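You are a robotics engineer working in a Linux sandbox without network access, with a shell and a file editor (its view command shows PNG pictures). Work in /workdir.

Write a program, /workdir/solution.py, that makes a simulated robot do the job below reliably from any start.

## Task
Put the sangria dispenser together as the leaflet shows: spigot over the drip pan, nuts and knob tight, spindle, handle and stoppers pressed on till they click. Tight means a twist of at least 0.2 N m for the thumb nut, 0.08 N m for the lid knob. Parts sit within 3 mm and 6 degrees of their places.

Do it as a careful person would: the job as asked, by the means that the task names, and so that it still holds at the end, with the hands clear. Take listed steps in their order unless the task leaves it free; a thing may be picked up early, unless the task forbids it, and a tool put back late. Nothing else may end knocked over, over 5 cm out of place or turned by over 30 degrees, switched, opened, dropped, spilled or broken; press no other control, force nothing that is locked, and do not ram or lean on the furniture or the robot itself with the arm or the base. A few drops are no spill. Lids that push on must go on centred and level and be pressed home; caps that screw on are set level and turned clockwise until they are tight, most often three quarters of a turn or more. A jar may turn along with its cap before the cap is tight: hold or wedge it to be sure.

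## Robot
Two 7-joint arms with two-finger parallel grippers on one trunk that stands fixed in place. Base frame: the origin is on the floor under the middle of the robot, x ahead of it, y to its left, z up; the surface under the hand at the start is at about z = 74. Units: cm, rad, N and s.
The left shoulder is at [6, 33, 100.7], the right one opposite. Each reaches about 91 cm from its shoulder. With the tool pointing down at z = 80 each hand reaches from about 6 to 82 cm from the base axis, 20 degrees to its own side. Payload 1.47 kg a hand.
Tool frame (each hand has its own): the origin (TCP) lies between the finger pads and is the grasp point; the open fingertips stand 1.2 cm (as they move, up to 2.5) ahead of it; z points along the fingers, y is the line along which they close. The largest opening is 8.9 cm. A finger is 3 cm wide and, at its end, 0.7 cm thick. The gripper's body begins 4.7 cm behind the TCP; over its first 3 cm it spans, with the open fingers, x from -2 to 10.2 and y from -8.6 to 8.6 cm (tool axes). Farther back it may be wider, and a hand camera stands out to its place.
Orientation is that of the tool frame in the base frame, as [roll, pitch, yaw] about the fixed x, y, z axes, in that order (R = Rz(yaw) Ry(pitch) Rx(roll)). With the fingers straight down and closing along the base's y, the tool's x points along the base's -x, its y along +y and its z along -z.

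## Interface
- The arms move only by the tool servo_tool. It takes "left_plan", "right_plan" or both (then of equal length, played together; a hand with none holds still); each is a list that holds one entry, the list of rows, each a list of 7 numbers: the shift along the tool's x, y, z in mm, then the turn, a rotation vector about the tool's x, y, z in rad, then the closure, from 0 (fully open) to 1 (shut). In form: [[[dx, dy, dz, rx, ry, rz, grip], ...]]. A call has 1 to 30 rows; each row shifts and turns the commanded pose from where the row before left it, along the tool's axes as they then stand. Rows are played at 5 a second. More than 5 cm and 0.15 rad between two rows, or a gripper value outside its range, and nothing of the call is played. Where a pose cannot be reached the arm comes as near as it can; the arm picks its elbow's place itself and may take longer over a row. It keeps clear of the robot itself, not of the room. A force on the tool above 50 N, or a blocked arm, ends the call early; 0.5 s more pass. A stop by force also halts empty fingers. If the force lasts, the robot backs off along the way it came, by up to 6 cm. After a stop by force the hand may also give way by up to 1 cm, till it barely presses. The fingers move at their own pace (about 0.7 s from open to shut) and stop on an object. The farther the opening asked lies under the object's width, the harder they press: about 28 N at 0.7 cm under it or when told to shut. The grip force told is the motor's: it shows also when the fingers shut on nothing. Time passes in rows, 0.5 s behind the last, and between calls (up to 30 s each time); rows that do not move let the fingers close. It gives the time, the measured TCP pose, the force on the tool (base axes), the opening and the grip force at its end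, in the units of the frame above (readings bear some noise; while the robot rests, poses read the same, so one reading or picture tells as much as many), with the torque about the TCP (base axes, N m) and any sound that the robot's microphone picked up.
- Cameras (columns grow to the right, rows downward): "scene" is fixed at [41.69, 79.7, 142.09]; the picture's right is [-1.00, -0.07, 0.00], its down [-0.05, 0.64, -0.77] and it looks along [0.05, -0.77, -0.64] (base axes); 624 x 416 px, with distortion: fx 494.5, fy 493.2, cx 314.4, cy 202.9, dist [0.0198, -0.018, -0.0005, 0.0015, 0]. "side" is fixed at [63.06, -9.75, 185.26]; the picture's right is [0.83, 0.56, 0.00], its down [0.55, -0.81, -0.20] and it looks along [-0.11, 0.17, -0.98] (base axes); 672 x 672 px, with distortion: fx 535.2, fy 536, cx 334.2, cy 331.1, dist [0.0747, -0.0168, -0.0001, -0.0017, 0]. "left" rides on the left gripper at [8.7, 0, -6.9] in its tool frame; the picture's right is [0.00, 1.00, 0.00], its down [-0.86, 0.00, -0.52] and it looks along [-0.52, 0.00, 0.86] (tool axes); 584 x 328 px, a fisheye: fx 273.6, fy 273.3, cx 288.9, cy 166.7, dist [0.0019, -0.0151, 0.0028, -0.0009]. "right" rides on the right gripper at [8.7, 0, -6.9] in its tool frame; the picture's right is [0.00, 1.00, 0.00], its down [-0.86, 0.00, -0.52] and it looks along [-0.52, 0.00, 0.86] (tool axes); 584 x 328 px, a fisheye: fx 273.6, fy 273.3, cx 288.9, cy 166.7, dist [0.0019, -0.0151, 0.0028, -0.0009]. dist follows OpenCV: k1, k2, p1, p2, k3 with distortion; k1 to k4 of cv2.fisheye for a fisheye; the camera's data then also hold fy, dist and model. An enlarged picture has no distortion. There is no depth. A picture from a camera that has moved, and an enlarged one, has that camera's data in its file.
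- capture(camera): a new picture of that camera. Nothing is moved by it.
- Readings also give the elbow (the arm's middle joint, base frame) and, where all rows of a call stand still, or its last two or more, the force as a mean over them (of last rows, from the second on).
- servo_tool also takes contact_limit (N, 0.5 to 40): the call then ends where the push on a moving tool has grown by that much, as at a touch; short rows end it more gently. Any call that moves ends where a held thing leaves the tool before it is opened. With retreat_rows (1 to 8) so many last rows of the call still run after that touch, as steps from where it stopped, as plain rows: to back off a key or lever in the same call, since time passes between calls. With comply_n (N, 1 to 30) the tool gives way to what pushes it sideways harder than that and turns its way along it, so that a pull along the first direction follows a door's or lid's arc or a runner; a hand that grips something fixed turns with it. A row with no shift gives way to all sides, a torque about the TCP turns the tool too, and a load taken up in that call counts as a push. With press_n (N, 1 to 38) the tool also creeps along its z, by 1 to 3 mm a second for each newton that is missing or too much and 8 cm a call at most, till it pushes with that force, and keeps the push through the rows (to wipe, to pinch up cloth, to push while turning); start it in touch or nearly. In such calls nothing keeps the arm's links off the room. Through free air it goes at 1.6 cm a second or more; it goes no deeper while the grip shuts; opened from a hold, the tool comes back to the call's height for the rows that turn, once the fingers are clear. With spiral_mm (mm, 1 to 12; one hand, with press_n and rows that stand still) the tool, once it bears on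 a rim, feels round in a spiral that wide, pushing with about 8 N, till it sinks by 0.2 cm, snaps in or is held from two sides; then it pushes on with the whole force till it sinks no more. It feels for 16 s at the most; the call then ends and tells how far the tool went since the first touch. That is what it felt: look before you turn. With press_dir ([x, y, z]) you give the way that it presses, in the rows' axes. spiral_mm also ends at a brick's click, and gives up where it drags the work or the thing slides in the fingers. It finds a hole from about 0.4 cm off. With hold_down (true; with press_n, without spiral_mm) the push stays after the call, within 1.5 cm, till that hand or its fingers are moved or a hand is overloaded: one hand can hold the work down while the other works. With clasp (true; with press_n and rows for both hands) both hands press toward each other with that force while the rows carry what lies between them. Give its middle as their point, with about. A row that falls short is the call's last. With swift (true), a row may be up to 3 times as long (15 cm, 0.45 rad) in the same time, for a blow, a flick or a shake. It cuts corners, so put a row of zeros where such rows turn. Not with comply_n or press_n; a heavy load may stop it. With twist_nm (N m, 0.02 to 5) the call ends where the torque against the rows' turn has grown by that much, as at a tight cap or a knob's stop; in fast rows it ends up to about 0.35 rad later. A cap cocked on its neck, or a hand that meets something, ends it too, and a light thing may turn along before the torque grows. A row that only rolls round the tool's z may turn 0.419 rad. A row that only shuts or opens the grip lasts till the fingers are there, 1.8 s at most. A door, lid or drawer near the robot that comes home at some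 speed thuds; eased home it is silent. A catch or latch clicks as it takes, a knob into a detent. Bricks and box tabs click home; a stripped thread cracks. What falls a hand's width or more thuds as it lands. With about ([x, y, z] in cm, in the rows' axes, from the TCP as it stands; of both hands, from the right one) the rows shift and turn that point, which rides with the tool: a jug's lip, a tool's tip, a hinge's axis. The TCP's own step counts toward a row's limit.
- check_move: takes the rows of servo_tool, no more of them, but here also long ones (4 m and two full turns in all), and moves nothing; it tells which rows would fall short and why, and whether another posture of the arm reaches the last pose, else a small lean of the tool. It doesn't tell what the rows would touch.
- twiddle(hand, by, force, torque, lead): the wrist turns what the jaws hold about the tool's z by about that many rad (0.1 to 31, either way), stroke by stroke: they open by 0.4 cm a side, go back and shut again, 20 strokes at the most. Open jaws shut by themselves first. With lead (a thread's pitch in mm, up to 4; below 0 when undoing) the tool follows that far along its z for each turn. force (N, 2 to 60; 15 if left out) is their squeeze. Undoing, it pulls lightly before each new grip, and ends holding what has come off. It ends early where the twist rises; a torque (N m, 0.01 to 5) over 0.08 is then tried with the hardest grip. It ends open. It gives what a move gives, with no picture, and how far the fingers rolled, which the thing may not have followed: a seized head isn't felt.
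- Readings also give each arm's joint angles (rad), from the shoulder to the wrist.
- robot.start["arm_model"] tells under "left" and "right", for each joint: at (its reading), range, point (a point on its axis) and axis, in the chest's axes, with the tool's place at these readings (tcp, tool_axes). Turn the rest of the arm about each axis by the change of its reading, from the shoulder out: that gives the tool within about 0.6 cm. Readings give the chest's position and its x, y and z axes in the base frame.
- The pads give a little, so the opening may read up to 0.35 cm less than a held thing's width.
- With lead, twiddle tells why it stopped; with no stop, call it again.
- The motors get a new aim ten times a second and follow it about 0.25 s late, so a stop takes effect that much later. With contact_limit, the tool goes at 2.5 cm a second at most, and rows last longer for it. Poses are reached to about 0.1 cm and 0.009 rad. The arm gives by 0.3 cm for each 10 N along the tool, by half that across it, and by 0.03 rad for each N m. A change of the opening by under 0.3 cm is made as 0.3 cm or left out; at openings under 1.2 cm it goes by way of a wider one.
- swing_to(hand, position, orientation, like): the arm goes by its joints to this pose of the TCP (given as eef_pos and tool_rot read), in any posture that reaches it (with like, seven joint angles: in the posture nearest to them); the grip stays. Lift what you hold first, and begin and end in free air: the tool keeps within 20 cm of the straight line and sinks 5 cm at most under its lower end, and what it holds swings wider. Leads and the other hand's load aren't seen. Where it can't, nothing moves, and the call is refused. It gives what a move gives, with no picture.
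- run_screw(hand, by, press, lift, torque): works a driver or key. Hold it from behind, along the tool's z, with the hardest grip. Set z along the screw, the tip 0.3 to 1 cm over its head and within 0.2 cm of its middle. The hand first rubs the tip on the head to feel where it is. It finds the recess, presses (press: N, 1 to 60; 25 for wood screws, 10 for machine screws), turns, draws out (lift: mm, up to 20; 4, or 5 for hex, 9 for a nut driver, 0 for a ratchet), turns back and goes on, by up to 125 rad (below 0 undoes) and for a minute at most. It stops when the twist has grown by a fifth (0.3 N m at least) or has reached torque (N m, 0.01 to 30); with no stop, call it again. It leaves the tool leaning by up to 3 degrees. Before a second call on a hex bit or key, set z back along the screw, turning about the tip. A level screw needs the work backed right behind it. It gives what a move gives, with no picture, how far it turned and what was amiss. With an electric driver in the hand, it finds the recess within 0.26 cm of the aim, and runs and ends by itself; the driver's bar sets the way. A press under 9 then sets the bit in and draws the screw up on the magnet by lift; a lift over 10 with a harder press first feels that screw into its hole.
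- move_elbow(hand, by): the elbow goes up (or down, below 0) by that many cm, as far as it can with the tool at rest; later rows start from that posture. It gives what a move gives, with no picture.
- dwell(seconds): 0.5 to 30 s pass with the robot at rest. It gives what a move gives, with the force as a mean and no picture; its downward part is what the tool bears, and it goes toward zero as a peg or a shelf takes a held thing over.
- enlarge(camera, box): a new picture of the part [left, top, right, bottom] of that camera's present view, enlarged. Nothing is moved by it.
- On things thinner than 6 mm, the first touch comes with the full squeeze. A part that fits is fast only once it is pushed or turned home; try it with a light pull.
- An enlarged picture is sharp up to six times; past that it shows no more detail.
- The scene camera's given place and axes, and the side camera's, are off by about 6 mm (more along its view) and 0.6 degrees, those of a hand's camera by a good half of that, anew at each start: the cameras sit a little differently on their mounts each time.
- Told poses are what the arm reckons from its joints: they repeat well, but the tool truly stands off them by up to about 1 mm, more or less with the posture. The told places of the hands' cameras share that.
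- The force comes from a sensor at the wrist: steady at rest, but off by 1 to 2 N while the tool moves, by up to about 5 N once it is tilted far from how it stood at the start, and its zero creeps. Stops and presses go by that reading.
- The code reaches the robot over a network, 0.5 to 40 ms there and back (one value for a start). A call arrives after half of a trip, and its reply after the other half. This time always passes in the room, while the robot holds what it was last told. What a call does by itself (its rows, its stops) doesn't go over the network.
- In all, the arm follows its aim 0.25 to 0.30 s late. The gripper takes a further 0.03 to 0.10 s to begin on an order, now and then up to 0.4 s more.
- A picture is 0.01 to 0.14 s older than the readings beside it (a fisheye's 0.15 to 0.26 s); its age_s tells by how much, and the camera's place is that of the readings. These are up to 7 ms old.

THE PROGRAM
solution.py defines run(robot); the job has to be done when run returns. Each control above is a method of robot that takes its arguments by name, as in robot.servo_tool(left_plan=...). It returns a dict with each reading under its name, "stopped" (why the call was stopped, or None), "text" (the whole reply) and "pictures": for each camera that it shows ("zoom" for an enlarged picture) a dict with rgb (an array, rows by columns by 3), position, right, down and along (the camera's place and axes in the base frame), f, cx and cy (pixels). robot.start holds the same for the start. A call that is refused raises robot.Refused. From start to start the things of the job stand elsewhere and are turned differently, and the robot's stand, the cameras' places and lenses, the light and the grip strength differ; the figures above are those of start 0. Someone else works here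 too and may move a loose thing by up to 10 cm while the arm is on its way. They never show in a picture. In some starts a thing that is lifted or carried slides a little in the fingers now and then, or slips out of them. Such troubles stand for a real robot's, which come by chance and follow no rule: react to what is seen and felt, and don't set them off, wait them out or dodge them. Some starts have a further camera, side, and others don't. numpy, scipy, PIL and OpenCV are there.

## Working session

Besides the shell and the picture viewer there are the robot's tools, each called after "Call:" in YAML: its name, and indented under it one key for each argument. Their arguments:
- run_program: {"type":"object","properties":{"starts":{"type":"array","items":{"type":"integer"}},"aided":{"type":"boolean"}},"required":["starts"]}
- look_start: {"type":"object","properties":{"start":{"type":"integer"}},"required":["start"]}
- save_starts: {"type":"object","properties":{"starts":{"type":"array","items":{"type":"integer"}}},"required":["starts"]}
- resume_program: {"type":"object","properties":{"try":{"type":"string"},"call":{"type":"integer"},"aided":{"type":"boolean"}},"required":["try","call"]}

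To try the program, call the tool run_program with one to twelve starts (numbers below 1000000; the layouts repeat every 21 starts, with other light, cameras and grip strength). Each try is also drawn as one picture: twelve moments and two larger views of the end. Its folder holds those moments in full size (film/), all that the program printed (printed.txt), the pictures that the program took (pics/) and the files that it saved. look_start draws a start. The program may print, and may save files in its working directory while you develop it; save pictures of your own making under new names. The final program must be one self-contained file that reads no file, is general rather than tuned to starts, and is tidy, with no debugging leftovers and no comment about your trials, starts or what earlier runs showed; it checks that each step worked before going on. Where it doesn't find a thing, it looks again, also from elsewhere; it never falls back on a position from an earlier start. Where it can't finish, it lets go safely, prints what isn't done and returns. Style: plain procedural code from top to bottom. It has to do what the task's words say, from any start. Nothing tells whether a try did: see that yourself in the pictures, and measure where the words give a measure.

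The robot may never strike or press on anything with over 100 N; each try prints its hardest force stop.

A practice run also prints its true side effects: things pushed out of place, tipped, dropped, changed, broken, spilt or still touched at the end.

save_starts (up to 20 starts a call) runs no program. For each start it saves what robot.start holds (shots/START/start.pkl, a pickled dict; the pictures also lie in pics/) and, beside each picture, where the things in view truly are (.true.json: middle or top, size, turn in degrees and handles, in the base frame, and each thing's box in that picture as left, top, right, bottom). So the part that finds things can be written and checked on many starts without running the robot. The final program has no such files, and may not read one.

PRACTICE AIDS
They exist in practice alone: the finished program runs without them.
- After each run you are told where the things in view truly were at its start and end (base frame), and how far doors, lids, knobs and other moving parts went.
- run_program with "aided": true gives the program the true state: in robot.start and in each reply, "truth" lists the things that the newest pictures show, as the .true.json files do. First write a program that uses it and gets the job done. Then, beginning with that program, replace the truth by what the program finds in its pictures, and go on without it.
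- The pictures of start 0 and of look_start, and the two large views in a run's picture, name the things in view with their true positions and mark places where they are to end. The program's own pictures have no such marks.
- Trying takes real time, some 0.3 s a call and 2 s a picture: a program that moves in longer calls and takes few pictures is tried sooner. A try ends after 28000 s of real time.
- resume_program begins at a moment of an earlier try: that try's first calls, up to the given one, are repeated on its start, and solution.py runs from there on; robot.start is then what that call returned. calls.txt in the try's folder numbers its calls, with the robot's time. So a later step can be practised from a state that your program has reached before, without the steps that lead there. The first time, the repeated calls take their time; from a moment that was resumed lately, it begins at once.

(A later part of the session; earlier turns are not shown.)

View /workdir/tmp/a.png

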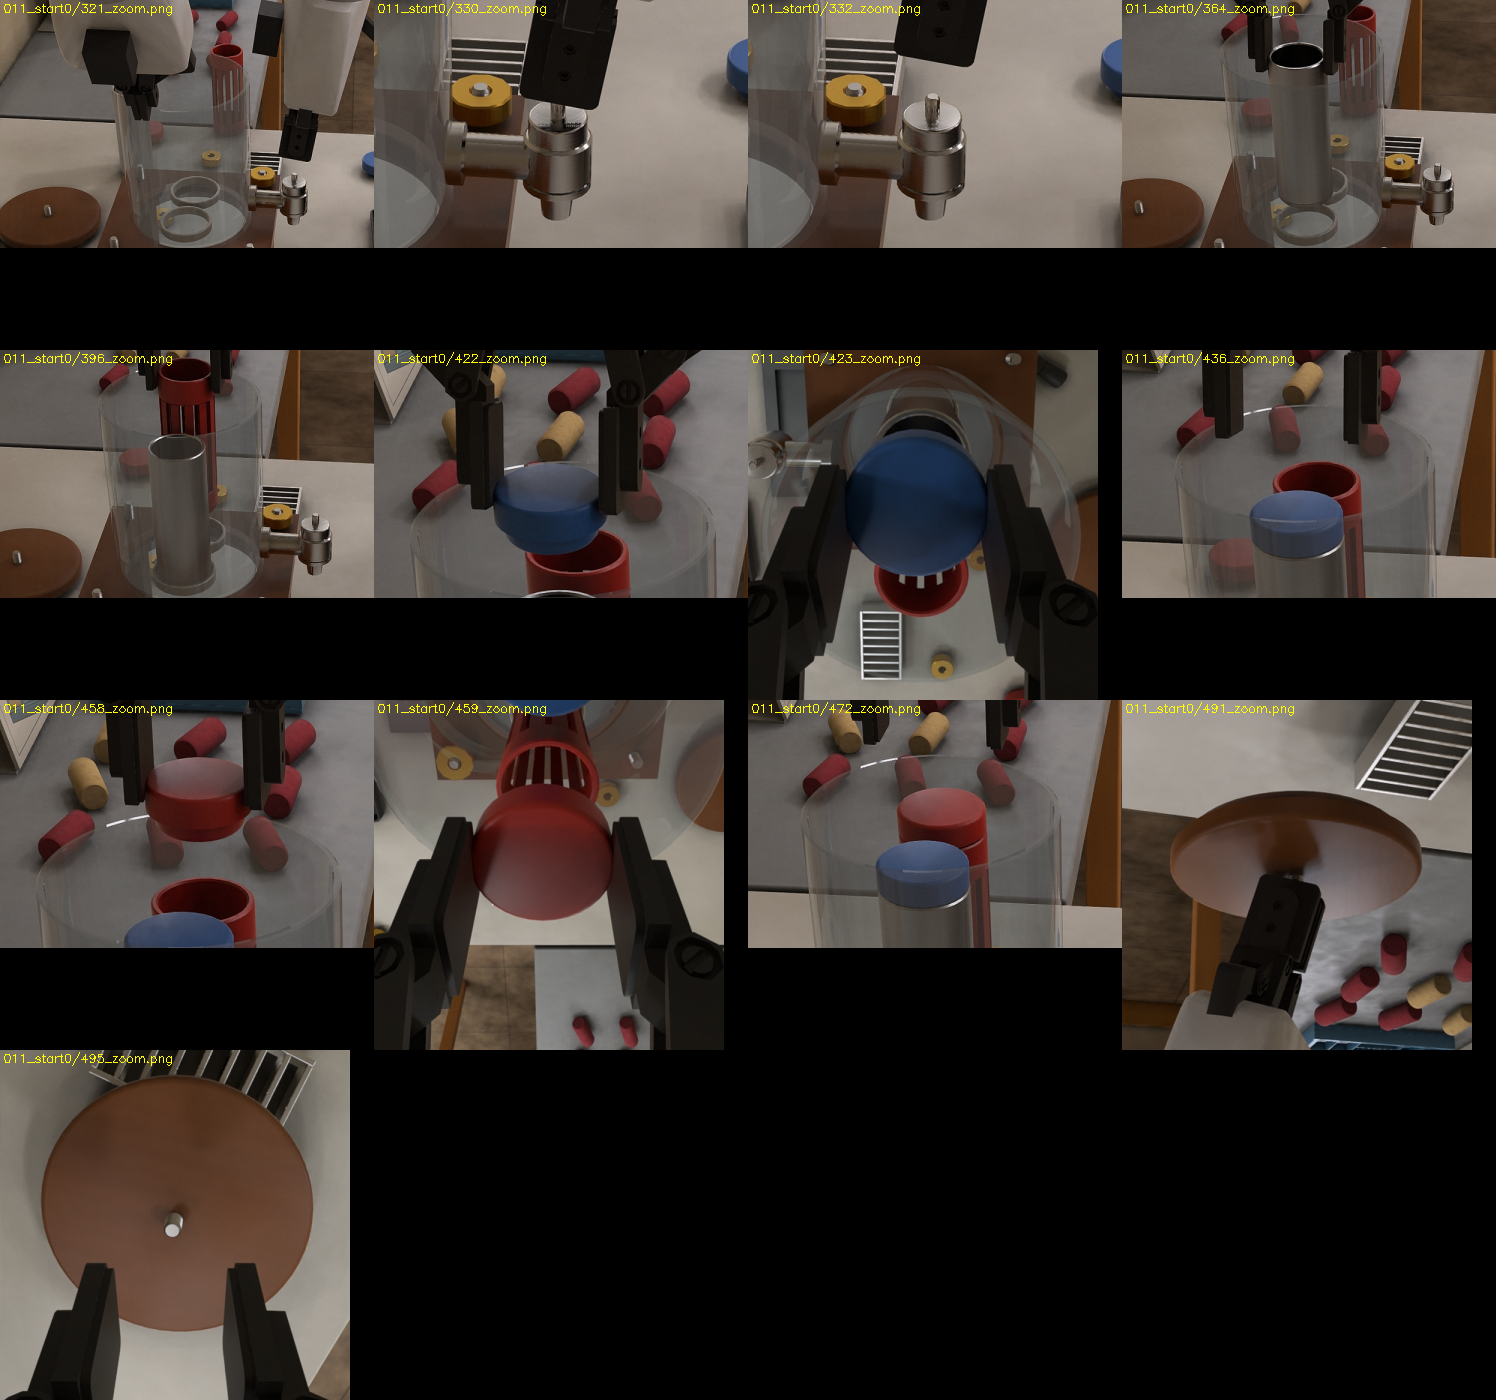

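```bash
cd /workdir && wc -l dev/* && cat dev/lib1.py
```

```text
   31 dev/c1.py
    9 dev/c2.py
   43 dev/e1.py
   28 dev/g1.py
   13 dev/leaf.py
   52 dev/lib0.py
  123 dev/lib1.py
   26 dev/m1.py
   27 dev/m2.py
    8 dev/m3.py
   15 dev/o1.py
   14 dev/v1.py
  108 dev/vis0.py
  497 total
import numpy as np, cv2, time, json, pickle
from scipy.spatial.transform import Rotation as Rot
S={};VERB=0
G={'left':0.,'right':0.}
UP=np.array([0,0,1.])
def keep(r):
    for k,v in r.items():
        if k not in('pictures',): S[k]=v
    return r
def pose(h):
    return np.array(S[h+'_eef_pos'],float), Rot.from_euler('xyz',S[h+'_tool_rot']).as_matrix()
def rot(v):
    return cv2.Rodrigues(np.asarray(v,float))[0]
def rotvec(R):
    return Rot.from_matrix(R).as_rotvec()
def rz(a): return rot([0,0,a])
def down(yaw=0,pitch=0):
    return rz(yaw)@rot([0,-pitch,0])@np.diag([-1.,1,-1])
def fk(h,q):
    m=S['arm_model'][h]; R=np.eye(3); t=np.array(S['chest position'],float); A=[];P=[]
    for a,p,d in zip(m['axis'],m['point'],np.asarray(q)-m['at']):
        a=np.array(a);p=np.array(p)
        A.append(R@a);P.append(R@p+t)
        Rn=R@rot(a*d); t=P[-1]-Rn@p; R=Rn
    return R@np.array(m['tcp'])+t, R@np.array(m['tool_axes']).T, np.array(A),np.array(P)
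def ik(h,q,p,R,n=6):
    q=np.array(q,float); lim=np.array(S['arm_model'][h]['range'])
    for i in range(n):
        p0,R0,A,P=fk(h,q)
        e=np.r_[(p-p0)/30,rotvec(R@R0.T)]
        if np.abs(e).max()<1e-3:break
        J=np.vstack([np.cross(A,p0-P).T/30,A.T])
        q=np.clip(q+J.T@np.linalg.solve(J@J.T+1e-4*np.eye(6),e),lim[:,0],lim[:,1])
    return q,np.abs(e).max()
def path(p0,R0,p1,R1,way=0,step=4.0,turn=0.14):
    """poses on a straight line; the turn is split into a roll about the tool's z and a swing"""
    D=R0.T@R1; z=D[:,2]; ax=np.cross([0,0,1],z); s=np.linalg.norm(ax); sw=ax/max(s,1e-9)*np.arctan2(s,z[2])
    T=rot(sw).T@D; roll=np.arctan2(T[1,0],T[0,0])+way*2*np.pi
    n=int(max(1,np.ceil(np.linalg.norm(p1-p0)/step),np.ceil(np.hypot(np.linalg.norm(sw),roll)/turn)))
    return [(p0+(p1-p0)*i/n,R0@rot(sw*i/n)@rz(roll*i/n)) for i in range(1,n+1)]
def follow(h,q,poses):
    worst=0
    for p,R in poses:
        q,e=ik(h,q,p,R); worst=max(worst,e)
        if worst>0.01:break
    return q,worst
def rows_of(p0,R0,poses,g):
    rows=[]
    for p,R in poses:
        rows.append([*map(float,R0.T@(p-p0)*10),*map(float,rotvec(R0.T@R)),float(g)]);p0,R0=p,R
    return rows
def go(robot,h,p,R=None,g=None,step=4.0,**kw):
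    p0,R0=pose(h);p=np.array(p,float)
    if R is None:R=R0
    if g is not None:G[h]=g
    opts=sorted((path(p0,R0,p,R,w,step) for w in(0,-1,1)),key=len)
    for ps in opts[:2]:
        q,e=follow(h,S[h+'_joint angles'],ps)
        if e<0.01:break
    else:
        print('UNREACHABLE',h,np.round(p,1),np.round(q,2));return None
    rows=rows_of(p0,R0,ps,G[h])
    for i in range(0,len(rows),30):
        r=keep(robot.servo_tool(**{h+'_plan':[rows[i:i+30]]},**kw))
        if r['stopped']:break
    p1,R1=pose(h)
    VERB and print('go',h,np.round(p,2),'err',np.round(p1-p,2),np.round(rotvec(R1@R.T),3),r['stopped'],'t',S['clock'],'q',S[h+'_joint angles'],'dq',np.round(np.array(S[h+'_joint angles'])-q,2))
    return r
CAMP=np.array([8.72,0,-6.91]); CAMR=np.array([[0,1,0],[-.856,0,-.517],[-.517,0,.856]])
def fish(h,X):
    p,R=pose(h); v=CAMR@(R.T@(np.array(X)-p)-CAMP)
    r=np.hypot(v[0],v[1]); th=np.arctan2(r,v[2])
    return np.array([288.9,166.7])+273.6*th*v[:2]/max(r,1e-9), np.linalg.norm(v)
def zoom(robot,h,X,rad):
    uv,d=fish(h,X); w=max(273.6*np.arctan(rad/d),48);hh=min(w,uv[1],328-uv[1])
    box=[int(max(0,uv[0]-w)),int(uv[1]-hh),int(min(584,uv[0]+w)),int(uv[1]+hh)]
    r=robot.enlarge(camera=h,box=box)
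    return r['pictures']['zoom']
def settle(robot,t=0.6):
    keep(robot.dwell(seconds=t))
def view(robot,h,X,dist,yaw,pitch,off=0.0):
    R=down(yaw,pitch); a=rot([0,off,0])@CAMR[2]
    r=go(robot,h,np.array(X)-R@a*dist-R@CAMP,R)
    if r: settle(robot)
    return r
def tipz(w): return np.sqrt(5.5**2-(w/2-0.9)**2)-3
def gw(w): return float(np.clip(1-w/8.87,0,1))
def rep(h,tag,r=None):
    print(tag,'p',S[h+'_eef_pos'],'r',S[h+'_tool_rot'],'F',S[h+'_wrist_force'],'T',S[h+'_torque'],'w',S[h+'_width'],'gf',S[h+'_grip_force'],'t',S['clock'],'|',r['stopped'] if r else '',extra(r) if r else '')
def extra(r):
    return [l for l in r['text'].split('\n') if not l.startswith(('left_','right_','chest','clock','left joints allow','right joints allow'))]
def grip(robot,h,w,n=2):
    G[h]=gw(w);return keep(robot.servo_tool(**{h+'_plan':[[[0,0,0,0,0,0,G[h]]]*n]}))
def fine(robot,h,p,R):
    for i in range(3):
        settle(robot,0.5);p0,R0=pose(h)
        if np.linalg.norm(p0-p)<0.03 and np.linalg.norm(rotvec(R0.T@R))<0.0025:break
        go(robot,h,p,R)
def push(robot,h,d,step=0.5,**kw):
    p,R=pose(h);return go(robot,h,p+np.array(d,float),R,step=step,**kw)
def elbow(robot,h):
    try:
        t=S['clock'];e=S[h+'_elbow'];r=keep(robot.move_elbow(hand=h,by=20));print('elbow',e,S[h+'_elbow'],round(S['clock']-t,1),extra(r))
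    except robot.Refused as e: print('elbow refused',e)
def transit(robot,h,p,R,z=106):
    p0,R0=pose(h)
    if p0[2]<z-1: go(robot,h,[p0[0],p0[1],z],R0)
    go(robot,h,[p[0],p[1],max(z,p[2])],R);go(robot,h,p,R)
def extra(r):
    return [l for l in r['text'].split('\n') if not l.startswith(('left_','right_','chest','clock','left joints allow','right joints allow','stopped'))]
def rep(h,tag,r=None):
    st=(r['stopped'] or '') if r else ''
    print(tag,'p',S[h+'_eef_pos'],'F',S[h+'_wrist_force'],'T',S[h+'_torque'],'w',S[h+'_width'],'t',S['clock'],'|','CONTACT' if 'as much as was asked' in st else st,extra(r) if r else '')
def resume(robot):
    keep(robot.start)
    if 'arm_model' not in S: S['arm_model']=ARM
    if 'left_width' not in S: keep(robot.dwell(seconds=0.5))
    for h in G: G[h]=1. if S[h+'_grip_force']>10 else gw(S[h+'_width'])
def scene(robot,X,rad):
    c=dict(position=np.array([41.69,79.7,142.09]),right=np.array([-0.9975,-0.0712,0]),down=np.array([-0.0455,0.6372,-0.7693]),along=np.array([0.0548,-0.7674,-0.6388]))
    v=np.array(X)-c['position'];dd=v@c['along'];u=314.4+494.5*(v@c['right'])/dd;w=202.9+494*(v@c['down'])/dd;h=494*rad/dd
    robot.enlarge(camera='scene',box=[int(max(0,u-1.5*h)),int(max(0,w-h)),int(u+1.5*h),int(w+h)])
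ARM= {'left': {'at': [1.06273, -0.45134, -0.5716, 2.03645, -0.23876, 1.4954, -2.58553], 'range': [[-3.05433, 3.05433], [-2.02458, 2.05949], [-3.05433, 3.05433], [-0.05236, 3.15905], [-3.05433, 3.05433], [-1.65806, 3.10669], [-3.05433, 3.05433]], 'point': [[6.0, 33.0, 0.0], [6.0, 33.0, 0.0], [-0.22, 44.17, 26.37], [4.2, 42.08, 28.29], [34.65, 25.29, 33.19], [34.65, 25.29, 33.19], [41.09, 21.28, 23.48]], 'axis': [[0.0, 0.0, -1.0], [0.8737, 0.4865, 0.0], [0.2122, -0.3811, -0.8998], [0.498, 0.8344, -0.236], [-0.8466, 0.5268, 0.0763], [0.5284, 0.849, -0.0001], [0.0009, -0.0004, 1.0]], 'slides': [False, False, False, False, False, False, False], 'tcp': [41.08, 21.28, 8.5], 'tool_axes': [[-1.0, 0.0005, 0.0009], [0.0005, 1.0, 0.0004], [-0.0009, 0.0004, -1.0]]}, 'right': {'at': [0.64403, -0.2145, 0.02653, 2.00765, 0.00541, 1.34809, -2.47261], 'range': [[-3.05433, 3.05433], [-2.02458, 2.05949], [-3.05433, 3.05433], [-0.05236, 3.15905], [-3.05433, 3.05433], [-1.65806, 3.10669], [-3.05433, 3.05433]], 'point': [[6.0, -33.0, 0.0], [6.0, -33.0, 0.0], [1.01, -36.75, 28.63], [5.03, -33.56, 29.75], [32.56, -11.75, 29.75], [32.56, -11.75, 29.75], [38.53, -7.04, 20.06]], 'axis': [[0.0, 0.0, 1.0], [-0.6004, 0.7997, 0.0], [-0.1703, -0.1278, 0.9771], [-0.6208, 0.7839, -0.0056], [0.7654, 0.6046, -0.2205], [-0.6199, 0.7847, -0.0003], [0.0005, 0.0, -1.0]], 'slides': [False, False, False, False, False, False, False], 'tcp': [38.53, -7.04, 5.08], 'tool_axes': [[-1.0, 0.0004, -0.0005], [0.0004, 1.0, 0.0], [0.0005, 0.0, -1.0]]}}
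```

```bash
cd /workdir && cat dev/vis0.py && cat dev/c2.py
```

```text
import numpy as np, cv2, json, glob
from scipy.spatial.transform import Rotation as Rot
def rot(v): return cv2.Rodrigues(np.asarray(v,float))[0]
def rz(a): return rot([0,0,a])
def load(f,hand=None):
    j=json.load(open(f[:-3]+'json')); rgb=cv2.imread(f)[...,::-1].copy()
    A=np.array([j['right'],j['down'],j['along']]);u,_,vt=np.linalg.svd(A);A=u@vt
    return dict(rgb=rgb,img=cv2.GaussianBlur(rgb.astype('f4'),(0,0),0.7),A0=A,c0=np.array(j['position']),A=A,c=np.array(j['position']),f=j['f'],pp=np.array([j['cx'],j['cy']]),hand=hand,name=f)
def mount(v,d):
    v['A']=rot(d[3:6])@v['A0']; v['c']=v['c0']+v['A0'].T@d[:3]; return v
def project(v,X):
    Y=(X-v['c'])@v['A'].T
    return Y[...,:2]/Y[...,2:]*v['f']+v['pp']
def circle(r,z,c=(0,0),n=48):
    a=np.arange(n)*2*np.pi/n
    return np.c_[c[0]+r*np.cos(a),c[1]+r*np.sin(a),np.full(n,z)],np.c_[-np.sin(a),np.cos(a),np.zeros(n)]
def line(a,b,n=16):
    a,b=np.array(a,float),np.array(b,float);s=np.linspace(0.06,0.94,n)[:,None]
    return a+(b-a)*s,np.tile((b-a)/np.linalg.norm(b-a),(n,1))
def rect(x0,x1,y0,y1,z,n=16):
    c=[(x0,y0,z),(x1,y0,z),(x1,y1,z),(x0,y1,z)]
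    return [line(c[i],c[(i+1)%4],n) for i in range(4)]
def flanks(r0,z0,r1,z1,eye,c=(0,0),n=10):
    e=eye[:2]-c;d=np.hypot(*e);re=r0+(r1-r0)*(eye[2]-z0)/(z1-z0)
    b=np.arccos(np.clip(re/d,-1,1));a=np.arctan2(e[1],e[0])
    return [line((c[0]+r0*np.cos(t),c[1]+r0*np.sin(t),z0),(c[0]+r1*np.cos(t),c[1]+r1*np.sin(t),z1),n) for t in(a-b,a+b)]
def join(parts):
    return np.vstack([p[0] for p in parts]),np.vstack([p[1] for p in parts])
def seek(v,X,T,reach):
    uv=project(v,X);t=project(v,X+0.01*T)-uv;t/=np.linalg.norm(t,axis=1,keepdims=True);n=np.c_[-t[:,1],t[:,0]]
    s=np.arange(-reach-1,reach+1.01,0.5)
    pr=0
    for k in(-2,-1,0,1,2):
        g=(uv+k*t)[:,None]+s[None,:,None]*n[:,None]
        pr=pr+cv2.remap(v['img'],g[...,0].astype('f4'),g[...,1].astype('f4'),cv2.INTER_CUBIC,borderMode=cv2.BORDER_REPLICATE)/5
    gr=np.linalg.norm(pr[:,2:]-pr[:,:-2],axis=2);s=s[1:-1]
    k=np.argmax(gr[:,1:-1],1)+1;i=np.arange(len(k))
    a,b,c=gr[i,k-1],gr[i,k],gr[i,k+1]
    ok=(b>=a)&(b>=c)&(b>2.5)&(uv>3).all(1)&(uv<v['img'].shape[0]-4).all(1)
    off=s[k]+0.25*(a-c)/np.minimum(a-2*b+c,-1e-6)
    return uv+np.clip(off,-reach,reach)[:,None]*n,n,ok*np.minimum(b/8,1)
def fit(views,model,x0,reaches=(8,5,3,2,2),prior=None,verbose=False):
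    """model(x,view)->(X,T) or (X,T,w); may remount the view"""
    x=np.array(x0,float)
    for reach in reaches:
        obs=[]
        for v in views:
            m=model(x,v);p,n,w=seek(v,m[0],m[1],reach)
            obs.append((p,n,w*(m[2] if len(m)>2 else 1)))
        W=np.concatenate([o[2] for o in obs])
        res=lambda x:np.concatenate([((project(v,X)-o[0])*o[1]).sum(1) for v,o in zip(views,obs) for X in [model(x,v)[0]]])
        r=res(x);J=np.stack([(res(x+1e-4*e)-r)/1e-4 for e in np.eye(len(x))],1);dx=np.zeros(len(x))
        for it in range(8):
            e=r+J@dx;w=W/(1+(e/max(0.4,reach/5))**2)**2 if it else W
            P=np.diag(np.full(len(x),1e-3) if prior is None else 1/np.array(prior)**2*0.3)
            H=J.T@(J*w[:,None])+P
            dx=-np.linalg.solve(H,J.T@(w*r)+P@(x-x0))
        x+=dx
    e=res(x)
    if verbose: print('med',np.median(np.abs(e[W>0.5])),'inl',np.mean(np.abs(e[W>0.5])<1),'sd',np.round(np.sqrt(np.diag(np.linalg.inv(H)))*0.4,4))
    return x
def draw(v,X,w=None,scale=1,box=None,gamma=0.7):
    im=(255*(v['rgb'][...,::-1]/255.)**gamma).astype(np.uint8);uv=project(v,X)
    if w is not None:uv=uv[w>0]
    if box is not None:
        im=im[box[1]:box[3],box[0]:box[2]];uv=uv-box[:2]
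    im=cv2.resize(im,None,fx=scale,fy=scale,interpolation=cv2.INTER_CUBIC)
    for u in (uv+0.5)*scale-0.5:
        if np.abs(u).max()<5000: cv2.circle(im,tuple(np.round(u).astype(int).tolist()),1,(0,255,0),-1)
    return im
def plane(v,o,a,b,half,n=400):
    u=np.linspace(-half,half,n);U,Wv=np.meshgrid(u,u)
    g=project(v,np.asarray(o,float)+U[...,None]*a+Wv[...,None]*b).astype('f4')
    return cv2.remap(v['rgb'],g[...,0],g[...,1],cv2.INTER_CUBIC)
def grid(im,half,st=1,lab='',gamma=0.7):
    im=(255*(im[...,::-1]/255.)**gamma).astype(np.uint8).copy();n=im.shape[0];s=(n-1)/2/half
    ks=np.arange(-int(half/st),int(half/st)+1)*st
    for k in ks:
        x=int(round((n-1)/2+k*s))
        cv2.putText(im,'%g'%k,(x-8,10),0,0.33,(0,255,255));cv2.putText(im,'%g'%k,(1,x+3),0,0.33,(0,255,255))
        for m in ks: cv2.circle(im,(x,int(round((n-1)/2+m*s))),1 if k*m else 2,(0,255,0),-1)
    cv2.putText(im,lab,(25,n-6),0,0.5,(0,255,255));return im
def sidev(v,o,half,n=400):
    d=np.asarray(o,float)-v['c'];a=np.cross(d,[0,0,1.]);a/=np.linalg.norm(a)
    return plane(v,o,a,np.array([0,0,-1.]),half,n)
def topv(v,o,half,n=400,yaw=0):
    return plane(v,o,rz(yaw)[:,0],-rz(yaw)[:,1],half,n)
def hit(v,uv,z):
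    d=np.r_[(np.array(uv)-v['pp'])/v['f'],1]@v['A'];return v['c']+d*(z-v['c'][2])/d[2]
def tri(vs,uvs):
    M=np.zeros((3,3));b=np.zeros(3)
    for v,uv in zip(vs,uvs):
        d=np.r_[(np.array(uv)-v['pp'])/v['f'],1]@v['A'];d/=np.linalg.norm(d);P=np.eye(3)-np.outer(d,d);M+=P;b+=P@v['c']
    return np.linalg.solve(M,b)
def sheet(ims,cols,out='tmp/a.png'):
    ims=list(ims)
    while len(ims)%cols:ims.append(ims[0]*0)
    cv2.imwrite(out,np.vstack([np.hstack(ims[i:i+cols]) for i in range(0,len(ims),cols)]))
def lathe(prof,eye,extra=()):
    prof=np.array(prof,float);parts=[circle(r,z,n=36) for r,z in list(prof)+list(extra) if r>0]
    for (r0,z0),(r1,z1) in zip(prof,prof[1:]):
        if z1-z0>0.3: parts+=flanks(r0,z0,r1,z1,eye,n=12)
    X,T=join(parts);d=eye-X;d/=np.linalg.norm(d,axis=1,keepdims=True)
    Q=X[:,None]+d[:,None]*np.linspace(0.05,2,24)[None,:,None]**2
    rr=np.interp(Q[...,2],prof[:,1]+np.arange(len(prof))*1e-6,prof[:,0],left=0,right=0)
    return X,T,1.0*~(np.hypot(Q[...,0],Q[...,1])<rr-0.01).any(1)
def posed(prof,R,t,v,extra=()):
    X,T,w=lathe(prof,R.T@(v['c']-t),extra);return X@R.T+t,T@R.T,w
from c1 import *
x=np.load('tmp/cal0.npy');x[16+7]=14.3;x[16+9]=12.25;x[16+10]=8.5;x[16]=1.6
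pr=np.r_[1,1,1,1e-3,[.4,.4,.4,.01,.01,.01]*2,np.ones(11)];pr[16+9]=pr[16+10]=1e-3
x=fit(V,model,x,(6,5,4,3,2,2,2),pr,True)
print(x[:4],x[4:10],x[10:16],x[16:],sep='\n');np.save('tmp/cal0.npy',x)
for v in V:
    def m2(y,v):
        z=x.copy();z[:4]=y;return model(z,v)
    print(v['hand'],fit([v],m2,x[:4],(3,2,2))-x[:4],end=' ')
```

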